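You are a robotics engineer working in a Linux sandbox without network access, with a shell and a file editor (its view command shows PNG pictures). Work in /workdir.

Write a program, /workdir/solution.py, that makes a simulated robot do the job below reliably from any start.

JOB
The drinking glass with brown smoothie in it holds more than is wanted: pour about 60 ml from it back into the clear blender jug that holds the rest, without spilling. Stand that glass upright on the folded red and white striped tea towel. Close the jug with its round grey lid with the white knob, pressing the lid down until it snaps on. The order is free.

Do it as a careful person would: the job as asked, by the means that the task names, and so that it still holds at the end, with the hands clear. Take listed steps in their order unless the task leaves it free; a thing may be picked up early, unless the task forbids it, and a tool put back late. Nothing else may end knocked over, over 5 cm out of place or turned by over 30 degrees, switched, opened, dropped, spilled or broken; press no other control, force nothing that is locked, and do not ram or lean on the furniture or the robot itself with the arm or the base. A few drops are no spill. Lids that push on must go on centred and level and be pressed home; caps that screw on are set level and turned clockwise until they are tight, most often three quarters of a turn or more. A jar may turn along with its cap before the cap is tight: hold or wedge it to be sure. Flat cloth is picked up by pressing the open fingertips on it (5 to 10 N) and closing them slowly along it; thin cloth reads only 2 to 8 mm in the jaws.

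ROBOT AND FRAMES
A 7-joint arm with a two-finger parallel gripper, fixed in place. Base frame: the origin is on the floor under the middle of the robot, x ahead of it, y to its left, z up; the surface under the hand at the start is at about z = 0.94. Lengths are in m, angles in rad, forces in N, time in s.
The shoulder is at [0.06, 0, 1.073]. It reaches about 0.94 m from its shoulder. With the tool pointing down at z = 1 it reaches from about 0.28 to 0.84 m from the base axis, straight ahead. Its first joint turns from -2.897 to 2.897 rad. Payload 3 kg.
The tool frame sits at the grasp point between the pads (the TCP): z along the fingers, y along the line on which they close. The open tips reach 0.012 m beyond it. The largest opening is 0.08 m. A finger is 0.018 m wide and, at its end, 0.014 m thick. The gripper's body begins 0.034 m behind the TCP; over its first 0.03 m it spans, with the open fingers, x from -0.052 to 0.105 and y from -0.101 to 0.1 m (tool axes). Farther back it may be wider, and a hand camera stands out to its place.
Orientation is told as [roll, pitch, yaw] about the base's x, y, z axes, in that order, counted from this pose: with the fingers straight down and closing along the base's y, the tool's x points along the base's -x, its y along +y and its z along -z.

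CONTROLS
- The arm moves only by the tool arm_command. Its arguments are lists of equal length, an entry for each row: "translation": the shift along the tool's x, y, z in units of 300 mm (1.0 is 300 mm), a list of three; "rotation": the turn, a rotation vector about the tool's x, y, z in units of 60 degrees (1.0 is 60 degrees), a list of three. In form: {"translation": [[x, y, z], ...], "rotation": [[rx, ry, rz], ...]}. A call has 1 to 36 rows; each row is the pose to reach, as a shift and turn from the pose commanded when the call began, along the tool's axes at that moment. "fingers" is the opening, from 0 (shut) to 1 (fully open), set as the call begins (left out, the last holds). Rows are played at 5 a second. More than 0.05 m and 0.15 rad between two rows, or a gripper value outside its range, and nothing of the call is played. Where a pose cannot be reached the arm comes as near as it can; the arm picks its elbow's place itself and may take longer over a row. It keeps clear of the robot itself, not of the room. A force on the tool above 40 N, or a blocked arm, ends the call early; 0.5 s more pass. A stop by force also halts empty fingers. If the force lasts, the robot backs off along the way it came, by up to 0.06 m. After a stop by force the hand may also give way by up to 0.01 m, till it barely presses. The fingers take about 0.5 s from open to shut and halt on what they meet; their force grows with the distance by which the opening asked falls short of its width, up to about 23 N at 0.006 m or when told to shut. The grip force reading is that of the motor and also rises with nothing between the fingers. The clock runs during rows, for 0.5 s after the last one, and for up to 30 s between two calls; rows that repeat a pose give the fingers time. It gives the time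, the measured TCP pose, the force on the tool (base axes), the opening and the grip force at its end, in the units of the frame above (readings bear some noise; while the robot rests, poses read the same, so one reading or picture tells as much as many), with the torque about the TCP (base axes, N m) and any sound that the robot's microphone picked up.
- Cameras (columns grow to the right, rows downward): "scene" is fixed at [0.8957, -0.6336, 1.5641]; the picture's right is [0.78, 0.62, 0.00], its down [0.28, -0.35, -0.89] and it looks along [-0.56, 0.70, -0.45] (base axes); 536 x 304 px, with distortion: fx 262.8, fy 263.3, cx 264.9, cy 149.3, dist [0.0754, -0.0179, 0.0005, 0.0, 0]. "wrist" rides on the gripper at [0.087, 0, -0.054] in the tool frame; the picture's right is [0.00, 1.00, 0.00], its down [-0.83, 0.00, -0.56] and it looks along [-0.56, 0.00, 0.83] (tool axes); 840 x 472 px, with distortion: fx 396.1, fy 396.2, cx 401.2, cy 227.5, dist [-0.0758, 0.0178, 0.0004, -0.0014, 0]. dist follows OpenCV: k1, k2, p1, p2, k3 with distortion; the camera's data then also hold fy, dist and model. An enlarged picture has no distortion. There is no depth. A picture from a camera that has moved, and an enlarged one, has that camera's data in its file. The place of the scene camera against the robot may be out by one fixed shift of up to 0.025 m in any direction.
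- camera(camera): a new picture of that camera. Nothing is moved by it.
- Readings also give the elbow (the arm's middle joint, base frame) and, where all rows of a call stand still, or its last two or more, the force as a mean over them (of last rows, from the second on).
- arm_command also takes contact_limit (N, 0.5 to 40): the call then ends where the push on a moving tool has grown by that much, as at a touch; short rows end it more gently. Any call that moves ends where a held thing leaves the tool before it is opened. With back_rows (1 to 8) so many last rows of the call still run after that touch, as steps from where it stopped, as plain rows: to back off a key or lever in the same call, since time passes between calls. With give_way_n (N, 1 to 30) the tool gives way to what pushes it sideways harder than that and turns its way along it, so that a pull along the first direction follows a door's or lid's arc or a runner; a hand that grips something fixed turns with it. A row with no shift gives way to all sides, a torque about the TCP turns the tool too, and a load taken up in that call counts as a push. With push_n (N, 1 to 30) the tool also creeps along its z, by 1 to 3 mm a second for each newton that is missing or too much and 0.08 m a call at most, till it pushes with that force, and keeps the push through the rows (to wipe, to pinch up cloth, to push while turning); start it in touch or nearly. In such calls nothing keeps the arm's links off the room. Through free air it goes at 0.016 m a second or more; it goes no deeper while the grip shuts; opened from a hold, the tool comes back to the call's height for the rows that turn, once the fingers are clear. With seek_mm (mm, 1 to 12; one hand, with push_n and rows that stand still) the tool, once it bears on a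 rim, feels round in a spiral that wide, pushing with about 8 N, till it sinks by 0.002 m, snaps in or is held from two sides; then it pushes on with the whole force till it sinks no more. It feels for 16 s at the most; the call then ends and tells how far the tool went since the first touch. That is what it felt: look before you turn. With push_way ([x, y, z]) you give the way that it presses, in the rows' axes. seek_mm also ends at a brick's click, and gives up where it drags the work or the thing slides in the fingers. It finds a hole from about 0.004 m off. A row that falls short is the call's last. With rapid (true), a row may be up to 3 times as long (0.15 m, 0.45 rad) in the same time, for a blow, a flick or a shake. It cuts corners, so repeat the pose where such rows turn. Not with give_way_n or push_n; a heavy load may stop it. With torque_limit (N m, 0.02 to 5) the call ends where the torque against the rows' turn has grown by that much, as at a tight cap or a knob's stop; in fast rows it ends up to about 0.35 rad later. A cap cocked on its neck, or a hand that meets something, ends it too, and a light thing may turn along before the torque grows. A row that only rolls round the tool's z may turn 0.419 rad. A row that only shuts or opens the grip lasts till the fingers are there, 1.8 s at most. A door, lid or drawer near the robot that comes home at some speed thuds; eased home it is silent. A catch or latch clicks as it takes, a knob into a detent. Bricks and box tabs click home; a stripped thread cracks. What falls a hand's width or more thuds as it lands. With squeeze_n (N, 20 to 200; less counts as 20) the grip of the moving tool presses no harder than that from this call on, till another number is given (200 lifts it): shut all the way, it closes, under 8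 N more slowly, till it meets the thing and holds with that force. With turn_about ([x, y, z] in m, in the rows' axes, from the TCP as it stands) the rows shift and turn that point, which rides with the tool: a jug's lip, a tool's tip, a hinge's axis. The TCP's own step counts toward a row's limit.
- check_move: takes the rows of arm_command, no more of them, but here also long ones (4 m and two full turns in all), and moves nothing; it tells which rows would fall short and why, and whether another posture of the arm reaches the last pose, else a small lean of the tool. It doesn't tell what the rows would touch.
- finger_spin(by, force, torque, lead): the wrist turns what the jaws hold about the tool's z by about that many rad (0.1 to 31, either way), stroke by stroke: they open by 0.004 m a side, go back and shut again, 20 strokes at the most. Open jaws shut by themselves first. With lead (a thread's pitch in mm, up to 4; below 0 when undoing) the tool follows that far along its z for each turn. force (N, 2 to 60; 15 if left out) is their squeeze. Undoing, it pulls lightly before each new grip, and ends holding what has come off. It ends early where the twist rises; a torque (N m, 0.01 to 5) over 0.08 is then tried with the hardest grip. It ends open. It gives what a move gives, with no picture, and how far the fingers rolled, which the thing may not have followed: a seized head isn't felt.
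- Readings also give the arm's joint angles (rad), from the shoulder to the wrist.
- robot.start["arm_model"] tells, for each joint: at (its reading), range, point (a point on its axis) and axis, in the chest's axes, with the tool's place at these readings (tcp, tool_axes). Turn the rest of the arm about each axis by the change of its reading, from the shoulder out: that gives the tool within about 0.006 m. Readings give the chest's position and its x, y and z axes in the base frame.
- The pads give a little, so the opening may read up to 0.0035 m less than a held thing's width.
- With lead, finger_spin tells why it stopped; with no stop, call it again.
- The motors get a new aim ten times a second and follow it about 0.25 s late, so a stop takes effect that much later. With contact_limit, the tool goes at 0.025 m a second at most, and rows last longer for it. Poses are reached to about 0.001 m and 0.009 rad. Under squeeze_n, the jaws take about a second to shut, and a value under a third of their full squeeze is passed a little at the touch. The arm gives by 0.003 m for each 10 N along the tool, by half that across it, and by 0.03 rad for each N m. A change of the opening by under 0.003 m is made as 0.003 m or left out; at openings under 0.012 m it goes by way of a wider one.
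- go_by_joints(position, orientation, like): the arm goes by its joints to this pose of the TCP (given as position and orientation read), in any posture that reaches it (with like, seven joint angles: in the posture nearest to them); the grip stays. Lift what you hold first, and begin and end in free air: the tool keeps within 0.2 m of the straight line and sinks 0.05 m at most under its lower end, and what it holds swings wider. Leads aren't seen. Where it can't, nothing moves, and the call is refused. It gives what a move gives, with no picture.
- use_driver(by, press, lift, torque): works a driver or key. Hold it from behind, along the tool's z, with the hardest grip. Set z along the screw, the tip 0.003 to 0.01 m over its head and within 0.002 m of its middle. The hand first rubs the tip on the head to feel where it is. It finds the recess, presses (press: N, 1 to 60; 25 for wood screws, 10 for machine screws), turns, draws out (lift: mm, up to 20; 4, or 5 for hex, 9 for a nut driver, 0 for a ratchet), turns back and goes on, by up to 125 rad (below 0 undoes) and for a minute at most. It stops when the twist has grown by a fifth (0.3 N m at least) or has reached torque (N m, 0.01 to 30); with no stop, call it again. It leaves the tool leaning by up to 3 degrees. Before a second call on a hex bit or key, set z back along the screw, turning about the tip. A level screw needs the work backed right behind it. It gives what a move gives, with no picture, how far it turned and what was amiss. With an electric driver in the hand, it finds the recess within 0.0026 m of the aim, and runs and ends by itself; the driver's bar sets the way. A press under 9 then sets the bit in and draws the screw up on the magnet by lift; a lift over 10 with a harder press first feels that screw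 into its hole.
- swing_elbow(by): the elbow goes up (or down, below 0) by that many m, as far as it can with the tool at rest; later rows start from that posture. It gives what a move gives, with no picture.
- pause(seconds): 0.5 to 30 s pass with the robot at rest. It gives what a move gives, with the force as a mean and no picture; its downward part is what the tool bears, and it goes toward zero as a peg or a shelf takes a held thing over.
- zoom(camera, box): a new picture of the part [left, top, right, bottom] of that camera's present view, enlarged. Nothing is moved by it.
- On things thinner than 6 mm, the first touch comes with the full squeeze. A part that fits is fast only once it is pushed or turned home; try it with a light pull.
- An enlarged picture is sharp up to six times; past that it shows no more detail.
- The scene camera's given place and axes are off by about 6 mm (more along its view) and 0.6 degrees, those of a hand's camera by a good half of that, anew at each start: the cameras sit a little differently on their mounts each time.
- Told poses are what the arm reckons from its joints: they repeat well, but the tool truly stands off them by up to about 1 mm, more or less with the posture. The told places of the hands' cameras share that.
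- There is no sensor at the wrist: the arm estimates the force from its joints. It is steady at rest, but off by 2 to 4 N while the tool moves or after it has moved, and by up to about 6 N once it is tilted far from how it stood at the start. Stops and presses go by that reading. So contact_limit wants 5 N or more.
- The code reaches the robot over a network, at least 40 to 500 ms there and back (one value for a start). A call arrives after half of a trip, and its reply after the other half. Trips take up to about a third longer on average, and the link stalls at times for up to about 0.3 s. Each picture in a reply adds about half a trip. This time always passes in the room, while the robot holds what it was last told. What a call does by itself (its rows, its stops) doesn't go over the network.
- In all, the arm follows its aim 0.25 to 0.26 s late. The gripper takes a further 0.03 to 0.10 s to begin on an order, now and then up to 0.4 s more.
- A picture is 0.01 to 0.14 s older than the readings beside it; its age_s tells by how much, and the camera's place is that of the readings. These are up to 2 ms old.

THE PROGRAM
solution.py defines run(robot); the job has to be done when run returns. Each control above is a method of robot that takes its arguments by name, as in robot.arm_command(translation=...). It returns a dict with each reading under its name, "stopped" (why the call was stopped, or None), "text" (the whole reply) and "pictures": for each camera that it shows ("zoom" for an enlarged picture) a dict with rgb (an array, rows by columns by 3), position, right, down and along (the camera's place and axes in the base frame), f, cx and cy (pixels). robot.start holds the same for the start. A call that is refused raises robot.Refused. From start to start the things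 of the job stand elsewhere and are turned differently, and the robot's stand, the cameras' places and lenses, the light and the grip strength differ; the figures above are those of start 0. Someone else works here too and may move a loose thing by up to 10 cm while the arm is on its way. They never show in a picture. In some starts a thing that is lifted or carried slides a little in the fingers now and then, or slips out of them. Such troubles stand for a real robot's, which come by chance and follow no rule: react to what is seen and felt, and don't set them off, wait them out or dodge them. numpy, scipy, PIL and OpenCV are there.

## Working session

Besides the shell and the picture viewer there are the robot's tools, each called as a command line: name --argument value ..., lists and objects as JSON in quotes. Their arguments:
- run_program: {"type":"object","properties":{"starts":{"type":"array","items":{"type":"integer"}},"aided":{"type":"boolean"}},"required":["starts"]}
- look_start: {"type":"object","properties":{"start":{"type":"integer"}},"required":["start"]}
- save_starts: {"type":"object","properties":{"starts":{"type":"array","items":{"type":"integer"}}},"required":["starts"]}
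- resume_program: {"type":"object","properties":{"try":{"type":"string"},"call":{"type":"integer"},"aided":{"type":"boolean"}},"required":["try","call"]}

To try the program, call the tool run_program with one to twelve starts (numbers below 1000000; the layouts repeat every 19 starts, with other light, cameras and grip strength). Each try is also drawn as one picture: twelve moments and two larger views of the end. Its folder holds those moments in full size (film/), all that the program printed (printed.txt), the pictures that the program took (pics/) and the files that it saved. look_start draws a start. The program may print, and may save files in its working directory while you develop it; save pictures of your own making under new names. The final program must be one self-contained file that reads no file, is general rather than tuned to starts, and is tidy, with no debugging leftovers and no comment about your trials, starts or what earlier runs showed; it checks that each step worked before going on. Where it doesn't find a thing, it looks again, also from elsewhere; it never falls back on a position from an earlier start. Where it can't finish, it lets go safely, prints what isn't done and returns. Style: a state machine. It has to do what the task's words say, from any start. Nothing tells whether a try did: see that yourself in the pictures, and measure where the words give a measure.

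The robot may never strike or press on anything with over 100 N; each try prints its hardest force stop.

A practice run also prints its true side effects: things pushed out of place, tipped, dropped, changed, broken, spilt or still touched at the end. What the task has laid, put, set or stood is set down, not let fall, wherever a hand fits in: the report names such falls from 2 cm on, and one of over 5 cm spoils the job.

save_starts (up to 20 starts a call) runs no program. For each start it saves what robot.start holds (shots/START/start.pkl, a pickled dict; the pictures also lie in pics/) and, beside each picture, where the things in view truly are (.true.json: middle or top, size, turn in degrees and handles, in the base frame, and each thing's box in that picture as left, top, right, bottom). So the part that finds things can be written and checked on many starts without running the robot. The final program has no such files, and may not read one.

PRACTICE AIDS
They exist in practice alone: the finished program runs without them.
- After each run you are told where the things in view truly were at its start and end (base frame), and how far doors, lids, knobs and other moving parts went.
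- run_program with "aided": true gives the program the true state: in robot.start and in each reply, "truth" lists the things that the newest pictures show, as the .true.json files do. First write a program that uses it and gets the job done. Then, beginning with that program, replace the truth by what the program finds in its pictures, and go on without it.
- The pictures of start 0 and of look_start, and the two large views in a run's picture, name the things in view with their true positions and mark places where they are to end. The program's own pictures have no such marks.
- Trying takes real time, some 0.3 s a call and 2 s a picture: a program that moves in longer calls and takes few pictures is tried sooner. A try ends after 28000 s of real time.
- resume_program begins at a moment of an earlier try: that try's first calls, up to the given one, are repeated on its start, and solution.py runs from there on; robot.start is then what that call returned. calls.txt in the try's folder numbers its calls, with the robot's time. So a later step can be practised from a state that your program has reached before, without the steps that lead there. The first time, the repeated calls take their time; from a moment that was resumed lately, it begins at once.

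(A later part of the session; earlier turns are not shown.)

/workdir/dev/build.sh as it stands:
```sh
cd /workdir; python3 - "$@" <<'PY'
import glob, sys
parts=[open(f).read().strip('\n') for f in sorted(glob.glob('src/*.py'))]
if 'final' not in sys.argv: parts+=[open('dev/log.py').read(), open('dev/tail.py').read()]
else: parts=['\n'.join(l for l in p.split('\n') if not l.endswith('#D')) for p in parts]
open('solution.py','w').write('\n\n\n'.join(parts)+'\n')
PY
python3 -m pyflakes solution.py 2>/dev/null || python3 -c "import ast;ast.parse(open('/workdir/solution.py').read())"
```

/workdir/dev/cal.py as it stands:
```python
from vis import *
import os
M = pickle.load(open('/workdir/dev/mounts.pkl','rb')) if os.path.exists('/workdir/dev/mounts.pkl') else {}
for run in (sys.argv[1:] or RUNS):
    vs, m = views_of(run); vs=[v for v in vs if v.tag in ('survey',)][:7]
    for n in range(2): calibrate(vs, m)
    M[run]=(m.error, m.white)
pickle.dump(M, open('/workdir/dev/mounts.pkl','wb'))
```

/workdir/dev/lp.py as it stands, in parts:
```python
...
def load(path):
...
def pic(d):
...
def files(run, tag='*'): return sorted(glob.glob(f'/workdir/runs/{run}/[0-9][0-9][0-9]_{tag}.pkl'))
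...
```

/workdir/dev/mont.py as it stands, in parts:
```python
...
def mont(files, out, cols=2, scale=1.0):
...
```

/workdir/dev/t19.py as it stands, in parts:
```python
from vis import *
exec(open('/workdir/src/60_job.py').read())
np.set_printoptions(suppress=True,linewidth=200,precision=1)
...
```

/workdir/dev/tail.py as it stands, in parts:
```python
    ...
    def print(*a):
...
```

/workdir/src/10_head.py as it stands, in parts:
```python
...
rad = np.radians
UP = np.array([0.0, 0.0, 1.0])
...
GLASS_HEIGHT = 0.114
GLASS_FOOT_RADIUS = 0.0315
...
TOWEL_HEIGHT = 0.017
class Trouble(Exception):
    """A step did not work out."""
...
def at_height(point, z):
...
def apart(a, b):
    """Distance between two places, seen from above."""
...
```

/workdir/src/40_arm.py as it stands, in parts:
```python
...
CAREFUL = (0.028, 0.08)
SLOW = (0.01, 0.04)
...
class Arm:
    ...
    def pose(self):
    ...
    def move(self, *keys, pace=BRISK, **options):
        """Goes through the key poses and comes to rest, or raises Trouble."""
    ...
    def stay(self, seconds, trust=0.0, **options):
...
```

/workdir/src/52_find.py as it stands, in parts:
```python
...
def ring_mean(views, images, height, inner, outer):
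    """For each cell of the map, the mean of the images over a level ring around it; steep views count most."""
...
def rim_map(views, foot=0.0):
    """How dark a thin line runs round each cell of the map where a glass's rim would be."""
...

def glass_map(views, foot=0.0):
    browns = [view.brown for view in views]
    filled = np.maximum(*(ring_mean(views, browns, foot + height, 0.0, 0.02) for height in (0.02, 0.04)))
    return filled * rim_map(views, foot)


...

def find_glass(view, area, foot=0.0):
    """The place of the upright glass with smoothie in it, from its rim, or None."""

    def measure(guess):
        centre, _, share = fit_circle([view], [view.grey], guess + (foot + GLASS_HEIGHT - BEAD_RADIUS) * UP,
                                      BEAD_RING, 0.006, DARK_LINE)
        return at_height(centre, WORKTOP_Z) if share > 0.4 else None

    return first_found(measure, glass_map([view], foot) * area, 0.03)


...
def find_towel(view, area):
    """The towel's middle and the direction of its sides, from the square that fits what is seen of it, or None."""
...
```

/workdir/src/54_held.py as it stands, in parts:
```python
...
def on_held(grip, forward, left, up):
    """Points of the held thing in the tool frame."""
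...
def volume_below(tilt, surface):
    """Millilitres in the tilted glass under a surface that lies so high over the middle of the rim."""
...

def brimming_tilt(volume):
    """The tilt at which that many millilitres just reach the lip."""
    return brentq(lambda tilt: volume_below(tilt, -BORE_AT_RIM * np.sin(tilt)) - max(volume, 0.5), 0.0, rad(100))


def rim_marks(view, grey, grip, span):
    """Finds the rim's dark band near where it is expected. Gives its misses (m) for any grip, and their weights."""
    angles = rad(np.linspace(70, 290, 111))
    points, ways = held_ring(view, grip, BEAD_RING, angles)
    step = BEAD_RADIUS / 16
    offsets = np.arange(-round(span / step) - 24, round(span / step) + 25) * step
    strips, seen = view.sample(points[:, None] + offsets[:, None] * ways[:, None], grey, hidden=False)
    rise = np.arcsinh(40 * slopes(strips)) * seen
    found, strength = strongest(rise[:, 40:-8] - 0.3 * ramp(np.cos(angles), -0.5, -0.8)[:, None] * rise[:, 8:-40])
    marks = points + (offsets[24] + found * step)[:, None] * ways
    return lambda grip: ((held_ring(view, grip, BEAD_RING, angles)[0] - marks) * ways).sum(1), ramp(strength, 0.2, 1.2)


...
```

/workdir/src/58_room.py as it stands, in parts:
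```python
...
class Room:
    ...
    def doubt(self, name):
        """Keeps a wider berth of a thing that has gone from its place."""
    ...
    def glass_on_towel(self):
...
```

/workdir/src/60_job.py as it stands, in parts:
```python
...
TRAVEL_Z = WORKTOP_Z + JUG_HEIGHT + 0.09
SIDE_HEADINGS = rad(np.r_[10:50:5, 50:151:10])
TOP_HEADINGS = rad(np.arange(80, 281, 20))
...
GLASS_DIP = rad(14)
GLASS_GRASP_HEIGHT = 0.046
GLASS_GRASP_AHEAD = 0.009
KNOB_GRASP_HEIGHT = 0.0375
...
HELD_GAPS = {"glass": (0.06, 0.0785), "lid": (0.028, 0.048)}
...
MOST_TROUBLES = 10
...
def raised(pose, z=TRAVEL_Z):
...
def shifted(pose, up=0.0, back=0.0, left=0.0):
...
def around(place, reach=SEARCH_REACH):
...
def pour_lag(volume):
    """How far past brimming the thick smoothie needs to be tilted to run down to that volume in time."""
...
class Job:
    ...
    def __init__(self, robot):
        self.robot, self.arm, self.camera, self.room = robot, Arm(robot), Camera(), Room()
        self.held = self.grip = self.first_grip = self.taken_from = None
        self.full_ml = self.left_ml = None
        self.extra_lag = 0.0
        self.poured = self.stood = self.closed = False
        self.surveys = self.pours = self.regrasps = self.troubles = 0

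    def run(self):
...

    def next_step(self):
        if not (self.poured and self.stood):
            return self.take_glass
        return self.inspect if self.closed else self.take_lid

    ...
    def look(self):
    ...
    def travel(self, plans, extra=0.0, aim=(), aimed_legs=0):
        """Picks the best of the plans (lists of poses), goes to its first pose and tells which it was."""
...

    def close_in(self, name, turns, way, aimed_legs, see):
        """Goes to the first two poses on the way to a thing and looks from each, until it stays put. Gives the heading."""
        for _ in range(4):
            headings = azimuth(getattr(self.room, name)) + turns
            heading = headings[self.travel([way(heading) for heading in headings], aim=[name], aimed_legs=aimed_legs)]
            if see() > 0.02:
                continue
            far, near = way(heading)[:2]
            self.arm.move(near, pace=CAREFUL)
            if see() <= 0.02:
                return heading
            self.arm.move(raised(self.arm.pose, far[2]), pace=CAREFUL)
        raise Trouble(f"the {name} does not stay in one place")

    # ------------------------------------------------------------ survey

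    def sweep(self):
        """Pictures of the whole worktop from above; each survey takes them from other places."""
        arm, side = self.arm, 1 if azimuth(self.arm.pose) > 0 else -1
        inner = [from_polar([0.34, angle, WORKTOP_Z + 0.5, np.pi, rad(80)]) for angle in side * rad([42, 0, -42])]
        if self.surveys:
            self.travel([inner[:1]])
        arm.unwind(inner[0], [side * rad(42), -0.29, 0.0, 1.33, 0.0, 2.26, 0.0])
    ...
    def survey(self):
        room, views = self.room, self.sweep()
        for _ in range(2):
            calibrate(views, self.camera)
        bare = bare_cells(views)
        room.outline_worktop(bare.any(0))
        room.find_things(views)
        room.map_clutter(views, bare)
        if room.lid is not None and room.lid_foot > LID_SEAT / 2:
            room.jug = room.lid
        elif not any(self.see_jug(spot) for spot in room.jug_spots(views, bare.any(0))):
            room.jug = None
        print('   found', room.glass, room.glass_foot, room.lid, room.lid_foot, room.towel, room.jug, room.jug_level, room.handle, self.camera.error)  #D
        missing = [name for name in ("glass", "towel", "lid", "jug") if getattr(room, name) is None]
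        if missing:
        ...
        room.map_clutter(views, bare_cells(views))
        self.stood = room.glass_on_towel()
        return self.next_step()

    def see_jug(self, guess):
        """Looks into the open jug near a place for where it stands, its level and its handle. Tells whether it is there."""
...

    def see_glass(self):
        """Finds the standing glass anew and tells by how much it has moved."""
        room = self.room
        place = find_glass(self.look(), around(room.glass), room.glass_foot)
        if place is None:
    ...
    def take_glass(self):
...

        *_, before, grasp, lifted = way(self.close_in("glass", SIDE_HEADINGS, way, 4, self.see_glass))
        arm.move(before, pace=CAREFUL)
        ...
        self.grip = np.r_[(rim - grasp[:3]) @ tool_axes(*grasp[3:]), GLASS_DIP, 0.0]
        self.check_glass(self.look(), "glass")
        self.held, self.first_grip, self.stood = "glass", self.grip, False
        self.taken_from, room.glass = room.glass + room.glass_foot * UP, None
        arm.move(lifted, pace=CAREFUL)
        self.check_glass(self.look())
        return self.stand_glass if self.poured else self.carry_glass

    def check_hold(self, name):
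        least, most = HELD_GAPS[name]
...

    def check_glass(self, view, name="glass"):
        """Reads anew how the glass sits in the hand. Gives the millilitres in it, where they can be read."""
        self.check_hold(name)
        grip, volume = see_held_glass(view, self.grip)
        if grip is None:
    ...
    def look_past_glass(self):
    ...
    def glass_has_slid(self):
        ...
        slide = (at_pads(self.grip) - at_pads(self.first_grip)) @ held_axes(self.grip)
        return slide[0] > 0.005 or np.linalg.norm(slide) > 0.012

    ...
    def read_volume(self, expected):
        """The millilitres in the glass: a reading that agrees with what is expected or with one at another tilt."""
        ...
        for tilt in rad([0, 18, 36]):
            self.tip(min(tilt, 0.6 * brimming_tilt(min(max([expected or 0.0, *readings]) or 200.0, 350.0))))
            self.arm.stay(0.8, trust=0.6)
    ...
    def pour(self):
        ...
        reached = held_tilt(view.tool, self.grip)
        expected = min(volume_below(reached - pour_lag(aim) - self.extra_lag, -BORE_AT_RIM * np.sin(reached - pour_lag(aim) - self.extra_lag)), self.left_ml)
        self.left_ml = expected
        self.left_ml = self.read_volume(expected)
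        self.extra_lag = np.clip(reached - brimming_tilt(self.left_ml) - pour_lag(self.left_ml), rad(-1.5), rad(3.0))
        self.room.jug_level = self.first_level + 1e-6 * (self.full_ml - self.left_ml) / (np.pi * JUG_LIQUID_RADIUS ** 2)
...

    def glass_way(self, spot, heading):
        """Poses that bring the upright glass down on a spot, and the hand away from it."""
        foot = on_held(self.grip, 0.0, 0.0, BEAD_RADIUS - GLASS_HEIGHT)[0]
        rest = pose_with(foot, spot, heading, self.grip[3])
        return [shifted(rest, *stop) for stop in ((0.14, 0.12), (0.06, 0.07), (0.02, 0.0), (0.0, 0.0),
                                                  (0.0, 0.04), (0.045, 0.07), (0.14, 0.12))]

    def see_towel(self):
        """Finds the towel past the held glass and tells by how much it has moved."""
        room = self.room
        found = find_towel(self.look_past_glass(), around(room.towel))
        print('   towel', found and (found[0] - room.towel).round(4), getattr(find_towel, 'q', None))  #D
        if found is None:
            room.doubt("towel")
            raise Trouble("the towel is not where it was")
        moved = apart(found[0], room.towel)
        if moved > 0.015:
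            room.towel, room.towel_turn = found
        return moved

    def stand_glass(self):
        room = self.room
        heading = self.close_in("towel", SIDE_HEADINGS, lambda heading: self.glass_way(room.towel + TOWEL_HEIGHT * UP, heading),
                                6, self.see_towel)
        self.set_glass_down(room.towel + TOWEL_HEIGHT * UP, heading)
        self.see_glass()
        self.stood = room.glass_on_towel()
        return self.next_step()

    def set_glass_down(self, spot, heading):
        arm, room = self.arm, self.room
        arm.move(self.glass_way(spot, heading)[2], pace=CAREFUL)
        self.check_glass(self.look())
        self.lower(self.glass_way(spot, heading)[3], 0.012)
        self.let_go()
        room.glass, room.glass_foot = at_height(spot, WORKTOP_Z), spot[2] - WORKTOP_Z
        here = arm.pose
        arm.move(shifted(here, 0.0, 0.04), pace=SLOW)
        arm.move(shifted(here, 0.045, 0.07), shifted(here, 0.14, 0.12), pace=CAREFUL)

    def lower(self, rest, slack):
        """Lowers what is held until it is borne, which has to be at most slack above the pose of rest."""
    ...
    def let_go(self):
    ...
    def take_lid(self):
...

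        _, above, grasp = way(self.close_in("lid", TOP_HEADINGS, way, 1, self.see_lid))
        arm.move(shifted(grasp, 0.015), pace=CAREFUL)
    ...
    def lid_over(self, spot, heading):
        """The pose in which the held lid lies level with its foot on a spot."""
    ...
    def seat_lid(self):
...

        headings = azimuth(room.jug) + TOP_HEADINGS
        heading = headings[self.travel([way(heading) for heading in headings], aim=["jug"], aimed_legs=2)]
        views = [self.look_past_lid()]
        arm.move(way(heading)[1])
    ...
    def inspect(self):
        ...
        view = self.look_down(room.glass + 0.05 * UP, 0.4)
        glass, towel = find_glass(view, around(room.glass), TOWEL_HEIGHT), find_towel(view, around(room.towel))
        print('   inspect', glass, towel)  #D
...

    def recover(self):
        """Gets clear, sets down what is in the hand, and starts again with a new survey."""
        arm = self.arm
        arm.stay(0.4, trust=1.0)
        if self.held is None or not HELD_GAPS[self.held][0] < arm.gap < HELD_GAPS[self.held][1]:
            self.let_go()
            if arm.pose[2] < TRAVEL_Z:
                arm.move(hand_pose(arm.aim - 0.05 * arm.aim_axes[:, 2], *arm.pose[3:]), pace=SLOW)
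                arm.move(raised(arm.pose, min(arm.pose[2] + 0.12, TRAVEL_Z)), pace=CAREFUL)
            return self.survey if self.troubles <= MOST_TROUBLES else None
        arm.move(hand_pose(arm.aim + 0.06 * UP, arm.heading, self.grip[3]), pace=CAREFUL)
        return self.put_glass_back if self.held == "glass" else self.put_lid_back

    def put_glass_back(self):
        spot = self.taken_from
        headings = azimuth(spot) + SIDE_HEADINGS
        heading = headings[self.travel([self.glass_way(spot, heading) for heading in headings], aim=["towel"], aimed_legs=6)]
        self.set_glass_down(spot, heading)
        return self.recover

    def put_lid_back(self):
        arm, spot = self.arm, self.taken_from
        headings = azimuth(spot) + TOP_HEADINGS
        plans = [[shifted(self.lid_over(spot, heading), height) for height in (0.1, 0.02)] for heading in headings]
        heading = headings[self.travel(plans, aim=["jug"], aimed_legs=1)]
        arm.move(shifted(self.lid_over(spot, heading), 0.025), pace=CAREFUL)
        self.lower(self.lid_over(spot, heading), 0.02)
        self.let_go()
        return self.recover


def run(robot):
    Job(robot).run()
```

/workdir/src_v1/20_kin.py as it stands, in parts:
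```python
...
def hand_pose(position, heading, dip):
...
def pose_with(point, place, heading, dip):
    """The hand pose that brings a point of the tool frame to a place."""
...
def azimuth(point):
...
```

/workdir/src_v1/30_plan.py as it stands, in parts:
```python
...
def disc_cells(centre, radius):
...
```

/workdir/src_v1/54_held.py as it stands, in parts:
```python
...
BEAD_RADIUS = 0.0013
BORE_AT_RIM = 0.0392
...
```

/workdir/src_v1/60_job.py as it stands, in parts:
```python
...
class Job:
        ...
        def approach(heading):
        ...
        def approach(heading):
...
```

```bash
cd /workdir && cat runs/013_start43/log.txt | cut -c1-220; echo ------; head -60 runs/013_start44/log.txt | cut -c1-220
```

```text
survey 0.0
   route 50 0.38 85.0
   jug (array([0.4082, 0.3632, 0.94  ]), np.float64(0.14099191930319516))
   found [ 0.5925 -0.1006  0.94  ] 0.0 [ 0.5807 -0.2714  0.94  ] 0.0 [ 0.3835 -0.2035  0.94  ] [0.4082 0.3632 0.94  ] 0.14099191930319516 None [ 0.0008  0.0007 -0.0002  0.006   0.0023  0.0013]
   route 82 0.35 117.0
   route 65 0.1 103.0
   route 50 0.15 85.0
   route 50 0.07 85.0
take_glass 69.4
   route 24 0.73 54.0
   glass [ 0.591  -0.1007  0.94  ] 0.0015
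   glass [ 0.5908 -0.1008  0.94  ] 0.0002
   grip [66.3  1.  -7.5] [14.4  0.1] 0.0718 tilt 0.5 V 101.5 (0.78, 0.7)
   grip [68.2  1.1 -4.6] [12.7  0.1] 0.0713 tilt 1.3 V 101.2 (0.73, 0.65)
carry_glass 97.2
   route 37 0.74 68.0
   grip [70.5  0.3 -1.1] [ 9. -0.] 0.071 tilt 3.7 V 102.3 (1.0, 0.54)
   grip [70.6  0.2 -0.9] [ 9.3 -0. ] 0.071 tilt 17.5 V 101.8 (0.99, 0.56)
pour 113.2
   grip [70.4  0.5 -0.4] [9.1 0.1] 0.071 tilt 45.0 V 102.2 (0.95, 0.62)
   jug seen [-0.0009  0.0003  0.    ] (0.47, 0.5)
   grip [70.4  0.4 -0.4] [9. 0.] 0.071 tilt 60.6 V None (0.92, 0.28)
   grip [70.5  0.5 -0.3] [8.8 0. ] 0.071 tilt 74.2 V None (0.94, 0.26)
   grip [70.9  0.5 -1. ] [9.1 0. ] 0.071 tilt 0.4 V 55.0 (1.0, 0.57)
   POUR aim 51.3 reached 74.18 expected 51.4 left 55.0 extra lag 0.62 poured 47.3
pour 141.9
   grip [71.1  0.4 -0.5] [9.3 0.1] 0.071 tilt 44.9 V 55.1 (0.95, 0.56)
   jug seen [-0.0037  0.0015  0.    ] (0.29, 0.66)
   grip [70.6  0.5 -0.6] [9.2 0.1] 0.071 tilt 68.4 V None (0.92, 0.33)
   grip [70.6  0.5 -0.2] [9.  0.1] 0.0707 tilt 76.5 V None (0.96, 0.33)
   grip [70.7  0.4 -1.1] [9. 0.] 0.0707 tilt 0.2 V 40.5 (1.0, 0.54)
   POUR aim 42.3 reached 76.51 expected 41.9 left 40.5 extra lag 0.34 poured 61.8
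pour 168.7
stand_glass 168.7
   route 56 49.22 126.0
   grip [74.4  0.6  3.1] [5.6 0. ] 0.0702 tilt 3.5 V None (0.78, 0.0)
   towel None (0.95, np.float64(0.003))
stand_glass: the towel is not where it was
recover 177.8
put_glass_back 184.0
   route 8 31.68 26.0
   grip [78.1  3.9 12.3] [-1.6  0. ] 0.0694 tilt 7.2 V None (0.52, 0.0)
   touch True 0.0272 [ 3.3  6.6 18.3] 
   touch True 0.0274 [-2.9  0.5 -3.7] 
put_glass_back: the glass does not come to rest where it should
recover 202.2
put_glass_back 205.6
   route 4 44.06 19.0
put_glass_back: a move ended early (stopped in row 9: the arm was blocked (hand on something outside); the commanded pose is now the measured one)
recover 211.4
put_glass_back 214.9
   route 4 43.92 19.0
put_glass_back: a move ended early (stopped in row 9: the arm was blocked (hand on something outside); the commanded pose is now the measured one)
recover 220.7
put_glass_back 224.2
   route 4 43.82 19.0
put_glass_back: a move ended early (stopped in row 9: the arm was blocked (hand on something outside); the commanded pose is now the measured one)
recover 230.1
put_glass_back 233.6
   route 4 43.72 19.0
put_glass_back: a move ended early (stopped in row 9: the force on the tool passed its limit at 40 N (the readings are from after the stop); the commanded pose is now the measured one)
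recover 239.5
put_glass_back 242.9
   route 4 43.63 19.0
put_glass_back: a move ended early (stopped in row 9: the force on the tool passed its limit at 40 N (the readings are from after the stop); the commanded pose is now the measured one)
recover 249.0
put_glass_back 252.4
   route 4 43.53 19.0
   grip [67.  -3.9  4.9] [-21.    0.1] 0.0683 tilt 20.0 V None (0.38, 0.0)
put_glass_back: a move ended early (stopped in row 3: the arm was blocked (hand on something outside); the commanded pose is now the measured one)
recover 262.9
recover: a move ended early (stopped in row 6: the arm was blocked; the commanded pose is now the measured one)
recover 267.0
put_glass_back 270.4
   route 0 173.41 13.0
   route 0 173.41 13.0
put_glass_back: no clear way was found
recover 274.2
put_glass_back 277.6
   route 0 173.48 13.0
   route 0 173.48 13.0
put_glass_back: no clear way was found
recover 281.2
put_glass_back 284.6
   route 0 173.6 13.0
   route 0 173.6 13.0
put_glass_back: no clear way was found
recover 288.2
put_glass_back 291.7
   route 0 173.51 13.0
   route 0 173.51 13.0
put_glass_back: no clear way was found
recover 295.2
put_glass_back 298.7
   route 0 173.65 13.0
   route 0 173.65 13.0
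put_glass_back: no clear way was found
Poured about 62 ml.
Not done: standing the glass on the towel, closing the jug.
------
survey 0.0
   route 50 0.13 84.0
   jug (array([0.5522, 0.3019, 0.94  ]), np.float64(0.1414605973124254))
   found [0.6107 0.0605 0.94  ] 0.0 [ 0.5791 -0.2695  0.94  ] 0.0 [ 0.3635 -0.0815  0.94  ] [0.5522 0.3019 0.94  ] 0.1414605973124254 3.9793506945470716 [ 0.003   0.0001  0.0049 -0.0002 -0.0047 -0.0004]
   route 112 0.39 146.0
   route 82 0.12 119.0
   route 50 0.19 85.0
   route 50 0.07 85.0
take_glass 54.5
   route 44 0.69 97.0
take_glass: the glass is not where it was
recover 65.7
survey 73.6
   route 0 0.62 180.0
   route 50 0.75 84.0
   jug (array([0.5519, 0.3024, 0.94  ]), np.float64(0.14169377535254984))
   found [0.6111 0.06   0.94  ] 0.0 [ 0.5794 -0.2694  0.94  ] 0.0 [ 0.3635 -0.0815  0.94  ] [0.5519 0.3024 0.94  ] 0.14169377535254984 3.9793506945470716 [ 0.0029 -0.0005  0.0045 -0.0008 -0.0047 -0.0005]
   route 82 0.4 119.0
   route 65 0.12 105.0
   route 50 0.22 85.0
   route 50 0.07 85.0
take_glass 141.8
   route 44 0.47 97.0
take_glass: the glass is not where it was
recover 152.9
survey 160.9
   route 0 0.53 180.0
   route 50 0.33 84.0
   jug (array([0.552 , 0.3019, 0.94  ]), np.float64(0.14151705003886486))
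   found [0.6111 0.0606 0.94  ] 0.0 [ 0.5795 -0.2698  0.94  ] 0.0 [ 0.3635 -0.0815  0.94  ] [0.552  0.3019 0.94  ] 0.14151705003886486 3.9793506945470716 [ 0.0031 -0.0003  0.0048 -0.0003 -0.0049 -0.0002]
   route 82 0.4 119.0
   route 65 0.12 105.0
   route 50 0.22 85.0
   route 50 0.07 85.0
take_glass 227.1
   route 44 0.47 97.0
take_glass: the glass is not where it was
recover 237.9
survey 245.8
   route 0 0.53 180.0
   route 50 0.32 84.0
   jug (array([0.552 , 0.3023, 0.94  ]), np.float64(0.1414657128775746))
   found [0.611  0.0607 0.94  ] 0.0 [ 0.5795 -0.2699  0.94  ] 0.0 [ 0.3635 -0.0815  0.94  ] [0.552  0.3023 0.94  ] 0.1414657128775746 3.9793506945470716 [ 0.0033 -0.0003  0.0047 -0.0007 -0.0052  0.0002]
   route 82 0.4 119.0
   route 65 0.12 105.0
   route 50 0.22 85.0
   route 50 0.07 85.0
take_glass 307.1
   route 44 0.47 97.0
take_glass: the glass is not where it was
recover 318.0
survey 326.0
   route 0 0.53 180.0
   route 50 0.75 84.0
   jug (array([0.552 , 0.3023, 0.94  ]), np.float64(0.14110714759245865))
   found [0.6112 0.0601 0.94  ] 0.0 [ 0.5794 -0.2691  0.94  ] 0.0 [ 0.3635 -0.0815  0.94  ] [0.552  0.3023 0.94  ] 0.14110714759245865 3.9793506945470716 [ 0.0034 -0.0006  0.005  -0.001  -0.0054 -0.0002]
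   route 82 0.41 119.0
   route 65 0.12 105.0
   route 50 0.23 85.0
   route 50 0.07 85.0
```

View /workdir/runs/013_start43/film.png

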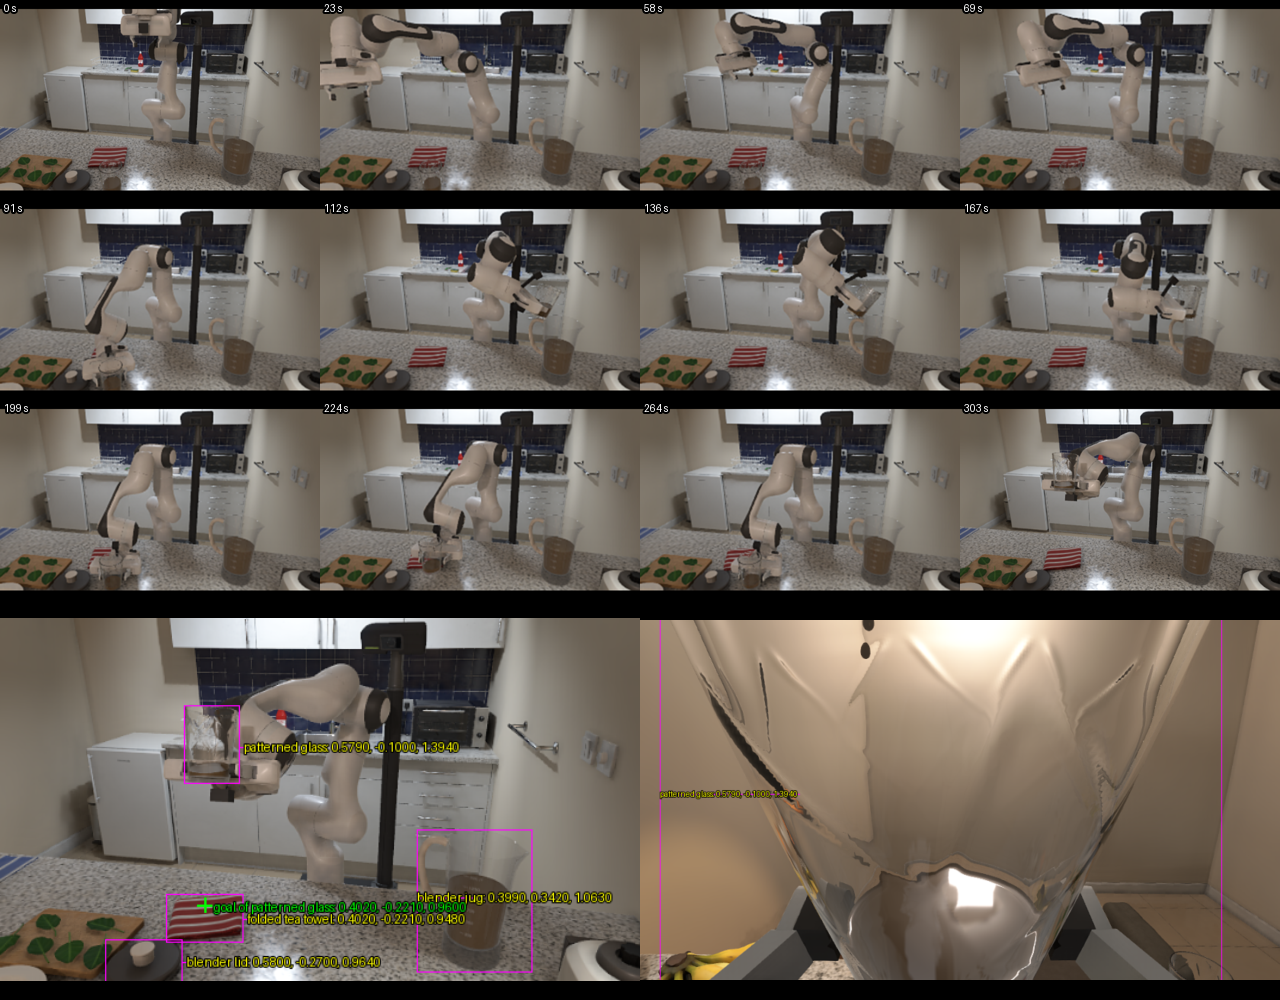

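```bash
cd /workdir && ls runs/013_start43/*.pkl | tr '\n' ' ' | sed 's#runs/013_start43/##g'; echo; ls runs/013_start44/*.pkl | head -18| tr '\n' ' ' | sed 's#runs/013_start44/##g'; python3 dev/cal.py 013_start43 013_start44; python3 - <<'EOF'
import sys; sys.path.insert(0,'dev')
from vis import *
a=files('013_start43'); b=files('013_start44')
fs=[f for f in a if 'stand_glass' in f][:1]+[f for f in a if 'put_glass' in f][:1]+[f for f in a if 'carry' in f][:1]+[f for f in b if 'take_glass' in f][:1]
mont([pic(load(f))['rgb'] for f in fs],'pics/a.png',2,0.9)
EOF
```

```text
000_start.pkl 001_audit.pkl 002_survey.pkl 003_survey.pkl 004_survey.pkl 005_survey.pkl 006_survey.pkl 007_survey.pkl 008_survey.pkl 009_survey.pkl 010_survey.pkl 011_survey.pkl 012_survey.pkl 013_survey.pkl 014_take_glass.pkl 015_take_glass.pkl 016_take_glass.pkl 017_take_glass.pkl 018_carry_glass.pkl 019_carry_glass.pkl 020_pour.pkl 021_pour.pkl 022_pour.pkl 023_pour.pkl 024_pour.pkl 025_pour.pkl 026_pour.pkl 027_pour.pkl 028_stand_glass.pkl 029_put_glass_back.pkl 030_put_glass_back.pkl 031_audit.pkl 
000_start.pkl 001_audit.pkl 002_survey.pkl 003_survey.pkl 004_survey.pkl 005_survey.pkl 006_survey.pkl 007_survey.pkl 008_survey.pkl 009_survey.pkl 010_survey.pkl 011_survey.pkl 012_survey.pkl 013_survey.pkl 014_take_glass.pkl 015_survey.pkl 016_survey.pkl 017_survey.pkl 
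```

View /workdir/pics/a.png

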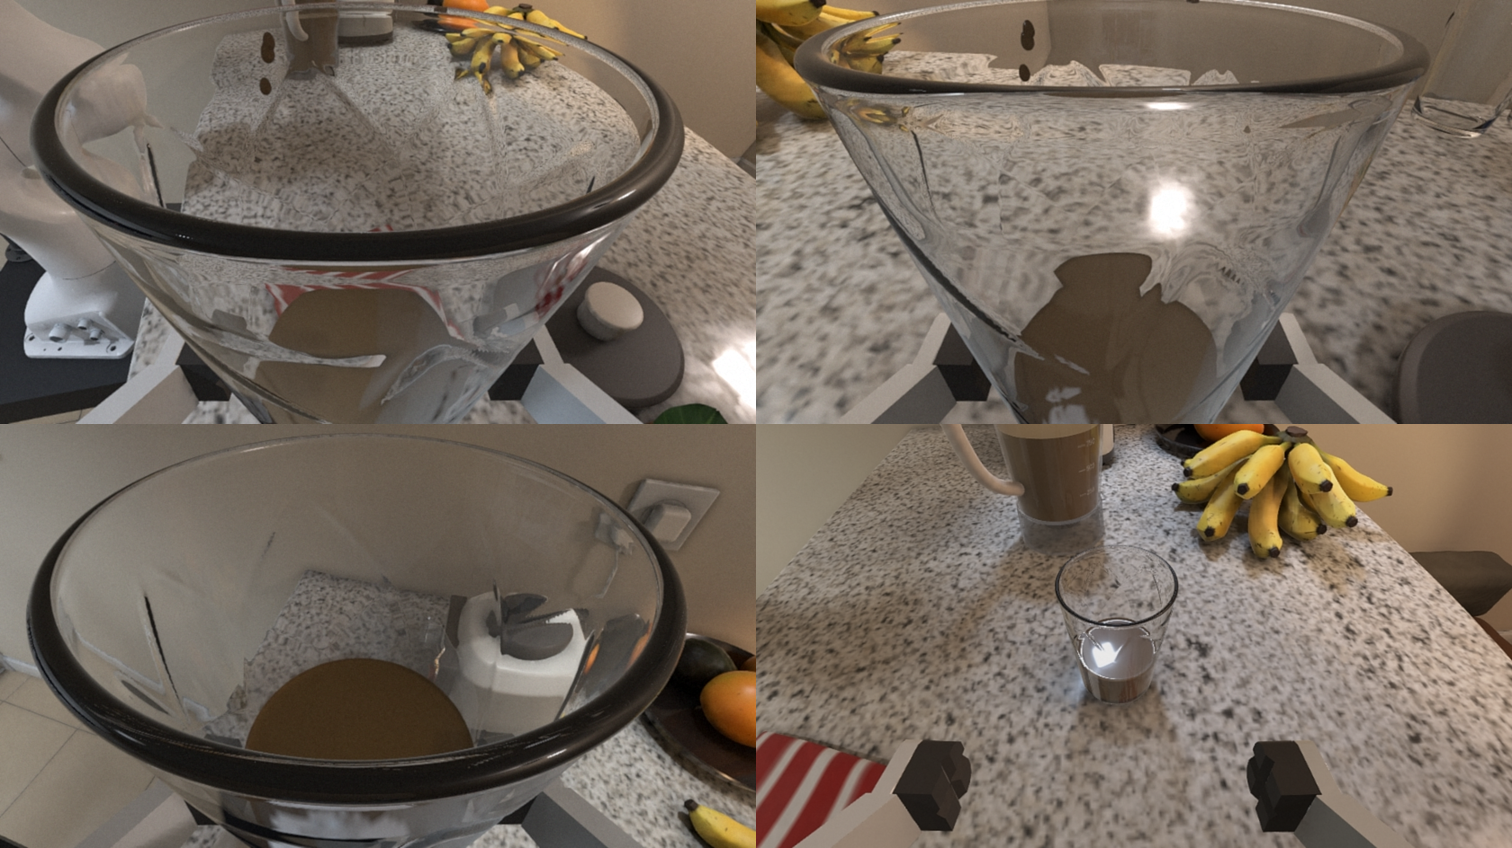

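```bash
cd /workdir && python3 - <<'EOF'
def edit(path, pairs):
    s=open(path).read()
    for a,b in pairs:
        assert s.count(a)==1, (path, s.count(a), a)
        s=s.replace(a,b)
    open(path,'w').write(s)
open('dev/ed.py','w').write('''def edit(path, *pairs):
    s=open('/workdir/'+path).read()
    for a,b in pairs:
        if isinstance(a, tuple):
            assert s.count(a[0])==1, (path, s.count(a[0]), a[0])
            i=s.index(a[0]); j=s.index(a[1], i+1); s=s[:i]+b+s[j:]
        else:
            assert s.count(a)==1, (path, s.count(a), a)
            s=s.replace(a,b)
    open('/workdir/'+path,'w').write(s)
''')
import sys; sys.path.insert(0,'dev')
from ed import edit
edit('src/52_find.py',
('''def glass_map(views, foot=0.0):
    browns = [view.brown for view in views]
    filled = np.maximum(*(ring_mean(views, browns, foot + height, 0.0, 0.02) for height in (0.02, 0.04)))
    return filled * rim_map(views, foot)''',
'''def glass_map(views, foot=0.0, last_place=None):
    """Rims over smoothie; at the glass's last place the rim alone will do, as glare may hide the colour."""
    browns = [view.brown for view in views]
    filled = np.maximum(*(ring_mean(views, browns, foot + height, 0.0, 0.02) for height in (0.02, 0.04)))
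    if last_place is not None:
        filled = np.maximum(filled, disc_cells(last_place, 0.025))
    return filled * rim_map(views, foot)'''),
('def find_glass(view, area, foot=0.0):','def find_glass(view, area, foot=0.0, last_place=None):'),
('glass_map([view], foot) * area','glass_map([view], foot, last_place) * area'))
edit('src/54_held.py',
(('def brimming_tilt(volume):','def rim_marks'),'''def brimming_volume(tilt):
    return volume_below(tilt, -BORE_AT_RIM * np.sin(tilt))


def brimming_tilt(volume):
    """The tilt at which that many millilitres just reach the lip."""
    return brentq(lambda tilt: brimming_volume(tilt) - np.clip(volume, 0.5, 380.0), 0.0, rad(100))


'''))
edit('src/60_job.py',
('GLASS_GRASP_HEIGHT = 0.046\nGLASS_GRASP_AHEAD = 0.009','GLASS_GRASP_HEIGHT = 0.052\nGLASS_GRASP_AHEAD = 0.0095'),
('''        self.held = self.grip = self.first_grip = self.taken_from = None
        self.full_ml = self.left_ml = None
''','''        self.held = self.grip = self.first_grip = self.taken_from = self.refuges = None
        self.full_ml = self.left_ml = self.first_level = self.unloaded = None
        self.tried_headings = []
'''),
('self.poured = self.stood = self.closed = False','self.poured = self.stood = self.closed = self.surveyed = False'),
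('''    def next_step(self):
''','''    def next_step(self):
        if not self.surveyed:
            return self.survey if self.troubles <= MOST_TROUBLES else None
'''),
(('    def close_in(','    # ------------------------------------------------------------ survey'),
'''    def approach(self, name, place, turns, way, aimed_legs):
        """Goes to the start of the way to a thing, from a side not tried before if that is easy. Gives the heading."""
        headings = azimuth(place) + turns
        shunned = sum(3 * np.exp(-((headings - tried) / rad(20)) ** 2) for thing, tried in self.tried_headings if thing == name)
        heading = headings[self.travel([way(heading) for heading in headings], shunned, [name], aimed_legs)]
        self.tried_headings.append((name, heading))
        return heading

    def close_in(self, name, turns, way, aimed_legs, see_far, see_near):
        """Goes to the first two poses on the way to a thing and looks from each, until it stays put. Gives the heading."""
        for _ in range(4):
            heading = self.approach(name, getattr(self.room, name), turns, way, aimed_legs)
            if see_far() <= 0.02:
                far, near = way(heading)[:2]
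                self.arm.move(near, pace=CAREFUL)
                if see_near() <= 0.02:
                    return heading
                self.arm.move(raised(self.arm.pose, far[2]), pace=CAREFUL)
            self.tried_headings.pop()
        raise Trouble(f"the {name} does not stay in one place")

'''),
('        self.stood = room.glass_on_towel()\n        return self.next_step()\n\n    def see_jug','        self.surveyed, self.stood = True, room.glass_on_towel()\n        return self.next_step()\n\n    def see_jug'),
('place = find_glass(self.look(), around(room.glass), room.glass_foot)','place = find_glass(self.look(), around(room.glass), room.glass_foot, room.glass)'),
('way, 4, self.see_glass))','way, 4, self.see_glass, self.see_glass))'),
('way, 1, self.see_lid))','way, 1, self.see_lid, self.see_lid))'),
('''        self.check_glass(self.look(), "glass")
        self.held, self.first_grip, self.stood = "glass", self.grip, False
''','''        self.check_glass(self.look())
        self.held, self.first_grip, self.stood = "glass", self.grip, False
        self.refuges = itertools.cycle([self.stand_glass, self.put_glass_back])
'''),
('def check_glass(self, view, name="glass"):','def check_glass(self, view):'),
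('        self.check_hold(name)\n        grip, volume','        self.check_hold("glass")\n        grip, volume'),
('return slide[0] > 0.005 or np.linalg.norm(slide) > 0.012','return slide[0] > 0.005 or np.linalg.norm(slide) > 0.012 or abs(self.grip[3] - self.first_grip[3]) > rad(10)'),
('0.6 * brimming_tilt(min(max([expected or 0.0, *readings]) or 200.0, 350.0))','0.6 * brimming_tilt(max([expected or 0.0, *readings]) or 200.0)'),
(('        expected = min(volume_below(','        self.extra_lag = np.clip'),'''        expected = self.left_ml = min(brimming_volume(reached - pour_lag(aim) - self.extra_lag), self.left_ml)
        self.left_ml = self.read_volume(expected)
'''),
(('    def glass_way(','    def set_glass_down'),'''    def glass_way(self, spot, heading):
        """Poses that bring the glass down on a spot, and the hand away; the hand stays steep enough to clear the worktop."""
        foot = on_held(self.grip, 0.0, 0.0, BEAD_RADIUS - GLASS_HEIGHT)[0]
        dip = max(self.grip[3], GLASS_DIP - rad(1))
        rest = pose_with(foot, spot + GLASS_FOOT_RADIUS * np.sin(dip - self.grip[3]) * UP, heading, dip)
        return [shifted(rest, *stop) for stop in ((0.15, 0.12), (0.06, 0.07), (0.025, 0.0), (0.0, 0.0),
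                                                  (0.0, 0.04), (0.045, 0.07), (0.14, 0.12))]

    def see_towel(self, view):
        """Finds the towel anew and tells by how much it has moved, or None."""
        room = self.room
        find_towel.q = None  #D
        found = find_towel(view, around(room.towel))
        print('   towel', found and (found[0] - room.towel).round(4), find_towel.q)  #D
        if found is None:
            return None
        moved = apart(found[0], room.towel)
        if moved > 0.02:
            room.towel, room.towel_turn = found
        return moved

    def stand_glass(self):
        arm, room = self.arm, self.room

        def way(heading):
            return self.glass_way(room.towel + TOWEL_HEIGHT * UP, heading)

        def see_through_mouth():
            upright = arm.pose
            dip = min(rad(36), self.grip[3] + 0.6 * brimming_tilt(self.left_ml or 200.0))
            arm.move(hand_pose(upright[:3], upright[3], dip), pace=CAREFUL)
            view = self.look_past_glass()
            arm.move(upright, pace=CAREFUL)
            moved = self.see_towel(view)
            if moved is None:
                room.doubt("towel")
                raise Trouble("the towel is not where it was")
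            return moved

        heading = self.close_in("towel", SIDE_HEADINGS, way, 6, see_through_mouth,
                                lambda: self.see_towel(self.look_past_glass()) or 0.0)
        self.set_glass_down(room.towel + TOWEL_HEIGHT * UP, heading)
        view = self.look()
        self.see_glass(view)
        self.see_towel(view)
        self.stood = room.glass_on_towel()
        return self.next_step()

'''),
('''    def see_glass(self):
        """Finds the standing glass anew and tells by how much it has moved."""
        room = self.room
        place = find_glass(self.look(),''','''    def see_glass(self, view=None):
        """Finds the standing glass anew and tells by how much it has moved."""
        room = self.room
        place = find_glass(view or self.look(),'''),
('''        headings = azimuth(room.jug) + TOP_HEADINGS
        heading = headings[self.travel([way(heading) for heading in headings], aim=["jug"], aimed_legs=2)]
''','''        heading = self.approach("jug", room.jug, TOP_HEADINGS, way, 2)
'''),
('find_glass(view, around(room.glass), TOWEL_HEIGHT), find','find_glass(view, around(room.glass), TOWEL_HEIGHT, room.glass), find'),
(('    def recover(self):','def run(robot):'),'''    def recover(self):
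        """Gets clear and has what is in the hand set down; after that the job goes on from a new survey."""
        arm, self.surveyed = self.arm, False
        arm.stay(0.4, trust=1.0)
        if self.held is None or not HELD_GAPS[self.held][0] < arm.gap < HELD_GAPS[self.held][1]:
            self.let_go()
            if arm.pose[2] < TRAVEL_Z:
                arm.move(hand_pose(arm.aim - 0.05 * arm.aim_axes[:, 2], *arm.pose[3:]), pace=SLOW)
                arm.move(raised(arm.pose, min(arm.pose[2] + 0.12, TRAVEL_Z)), pace=CAREFUL)
            return self.next_step()
        clear = at_height(arm.aim, min(arm.aim[2] + 0.06, max(arm.aim[2], TRAVEL_Z + 0.03)))
        arm.move(hand_pose(clear, arm.heading, max(self.grip[3], GLASS_DIP)), pace=CAREFUL)
        return next(self.refuges) if self.held == "glass" else self.put_lid_back

    def put_glass_back(self):
        spot = self.taken_from
        self.set_glass_down(spot, self.approach("towel", spot, SIDE_HEADINGS, lambda heading: self.glass_way(spot, heading), 6))
        return self.next_step()

    def put_lid_back(self):
        spot = self.taken_from

        def way(heading):
            return [shifted(self.lid_over(spot, heading), height) for height in (0.1, 0.025, 0.0)]

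        _, above, rest = way(self.approach("jug", spot, TOP_HEADINGS, way, 2))
        self.arm.move(above, pace=CAREFUL)
        self.lower(rest, 0.02)
        self.let_go()
        return self.recover


'''))
EOF
sh dev/build.sh
```

```text
(no output)
```

run_program --starts '[43,44,38,40]' --aided true

```text
start 43: the program ran to its end; ended at 1148 s after 530 calls; force stops 0; side effects: none; picture: runs/014_start43/film.png
truly, at the start (base frame, m): patterned glass middle [0.592, -0.1, 0.997], turned 174.0 degrees; blender jug middle [0.399, 0.342, 1.063], turned 70.0 degrees; folded tea towel middle [0.383, -0.203, 0.948], turned -167.0 degrees
truly, at the end (base frame, m): patterned glass middle [0.384, -0.202, 1.013], turned -142.0 degrees; blender jug middle [0.399, 0.342, 1.063], turned 70.0 degrees; folded tea towel middle [0.383, -0.203, 0.948], turned -167.0 degrees; spinach leaf middle [0.493, -0.413, 0.96], turned -101.0 degrees; spinach leaf middle [0.568, -0.374, 0.959], turned 21.0 degrees; spinach leaf middle [0.567, -0.441, 0.959], turned 38.0 degrees
truly, parts that move: drive coupling turns from 0 (shut) to 360 (open) degrees: 0 at the start, 0 to 0 on the way, 0 at the end; pulse button slides from 0 (shut) to 4 (open) mm: -0 at the start, -0 to -0 on the way, -0 at the end; blender speed dial turns from 0 (shut) to 135 (open) degrees: 0 at the start, 0 to 0 on the way, 0 at the end; kitchen scale tare button slides from 0 (shut) to 2 (open) mm: -0 at the start, -0 to -0 on the way, -0 at the end

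start 44: the program ran to its end; ended at 373 s after 191 calls; force stops 0; side effects: none; picture: runs/014_start44/film.png
truly, at the start (base frame, m): patterned glass middle [0.612, 0.06, 0.997], turned -68.0 degrees; blender jug middle [0.537, 0.285, 1.063], turned 48.0 degrees; folded tea towel middle [0.365, -0.084, 0.948], turned 164.0 degrees
truly, at the end (base frame, m): patterned glass middle [0.363, -0.08, 1.013], turned -63.0 degrees; blender jug middle [0.537, 0.284, 1.063], turned 48.0 degrees; folded tea towel middle [0.365, -0.083, 0.948], turned 164.0 degrees; blender lid middle [0.553, 0.301, 1.199], turned 49.0 degrees
truly, parts that move: drive coupling turns from 0 (shut) to 360 (open) degrees: 0 at the start, 0 to 0 on the way, 0 at the end; pulse button slides from 0 (shut) to 4 (open) mm: -0 at the start, -0 to -0 on the way, -0 at the end; blender speed dial turns from 0 (shut) to 135 (open) degrees: 0 at the start, 0 to 0 on the way, 0 at the end

start 38: the program ran to its end; ended at 713 s after 307 calls; force stops 0; side effects: glass tipped; spilled 79 ml or g; glass was dropped, not set down; something was spilt; picture: runs/014_start38/film.png
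truly, at the start (base frame, m): patterned glass middle [0.73, -0.153, 0.997], turned 69.0 degrees; blender jug middle [0.546, 0.227, 1.063], turned -81.0 degrees; folded tea towel middle [0.445, -0.024, 0.948], turned -146.0 degrees
truly, at the end (base frame, m): patterned glass middle [0.71, 0.056, 0.977], turned 112.0 degrees; blender jug middle [0.545, 0.224, 1.063], turned -87.0 degrees; folded tea towel middle [0.445, -0.024, 0.948], turned -146.0 degrees; banana middle [0.804, 0.288, 1.026], turned -90.0 degrees; banana middle [0.775, 0.34, 1.024], turned -90.0 degrees; banana middle [0.849, 0.274, 1.037], turned -90.0 degrees; banana middle [0.786, 0.297, 0.981], turned -90.0 degrees; banana middle [0.827, 0.272, 0.98], turned -90.0 degrees; banana middle [0.777, 0.37, 0.979], turned -90.0 degrees
truly, parts that move: drive coupling turns from 0 (shut) to 360 (open) degrees: 0 at the start, 0 to 0 on the way, 0 at the end; blender speed dial turns from 0 (shut) to 135 (open) degrees: 0 at the start, 0 to 0 on the way, 0 at the end; pulse button slides from 0 (shut) to 4 (open) mm: -0 at the start, -0 to -0 on the way, -0 at the end; kitchen scale tare button slides from 0 (shut) to 2 (open) mm: -0 at the start, -0 to -0 on the way, -0 at the end

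start 40: the program ran to its end; ended at 933 s after 455 calls; force stops 0; side effects: glass broken; spilled 33 ml or g; glass was dropped, not set down; something was spilt; picture: runs/014_start40/film.png
truly, at the start (base frame, m): patterned glass middle [0.887, -0.204, 0.997], turned 75.0 degrees; blender jug middle [0.486, 0.262, 1.063], turned -11.0 degrees; folded tea towel middle [0.573, -0.045, 0.948], turned 5.0 degrees
truly, at the end (base frame, m): patterned glass middle [7.824, 0.757, -59.95], turned -137.0 degrees; blender jug middle [0.486, 0.262, 1.063], turned -11.0 degrees; folded tea towel middle [0.572, -0.042, 0.948], turned 5.0 degrees; banana middle [0.775, 0.34, 1.024], turned -90.0 degrees; banana middle [0.804, 0.288, 1.026], turned -90.0 degrees; drive coupling middle [0.55, 0.575, 1.081], turned to 0.0 degrees (shut 0.0, open 360.0); banana middle [0.786, 0.297, 0.981], turned -90.0 degrees; banana middle [0.849, 0.274, 1.037], turned -90.0 degrees; banana middle [0.777, 0.37, 0.979], turned -90.0 degrees; banana middle [0.827, 0.272, 0.98], turned -90.0 degrees; pulse button middle [0.453, 0.539, 0.986], slid to -0.0 (shut 0.0, open 0.004)
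truly, parts that move: drive coupling turns from 0 (shut) to 360 (open) degrees: 0 at the start, 0 to 0 on the way, 0 at the end; pulse button slides from 0 (shut) to 4 (open) mm: -0 at the start, -0 to -0 on the way, -0 at the end; blender speed dial turns from 0 (shut) to 135 (open) degrees: 0 at the start, 0 to 0 on the way, 0 at the end; kitchen scale tare button slides from 0 (shut) to 2 (open) mm: -0 at the start, -0 to -0 on the way, -0 at the end
```

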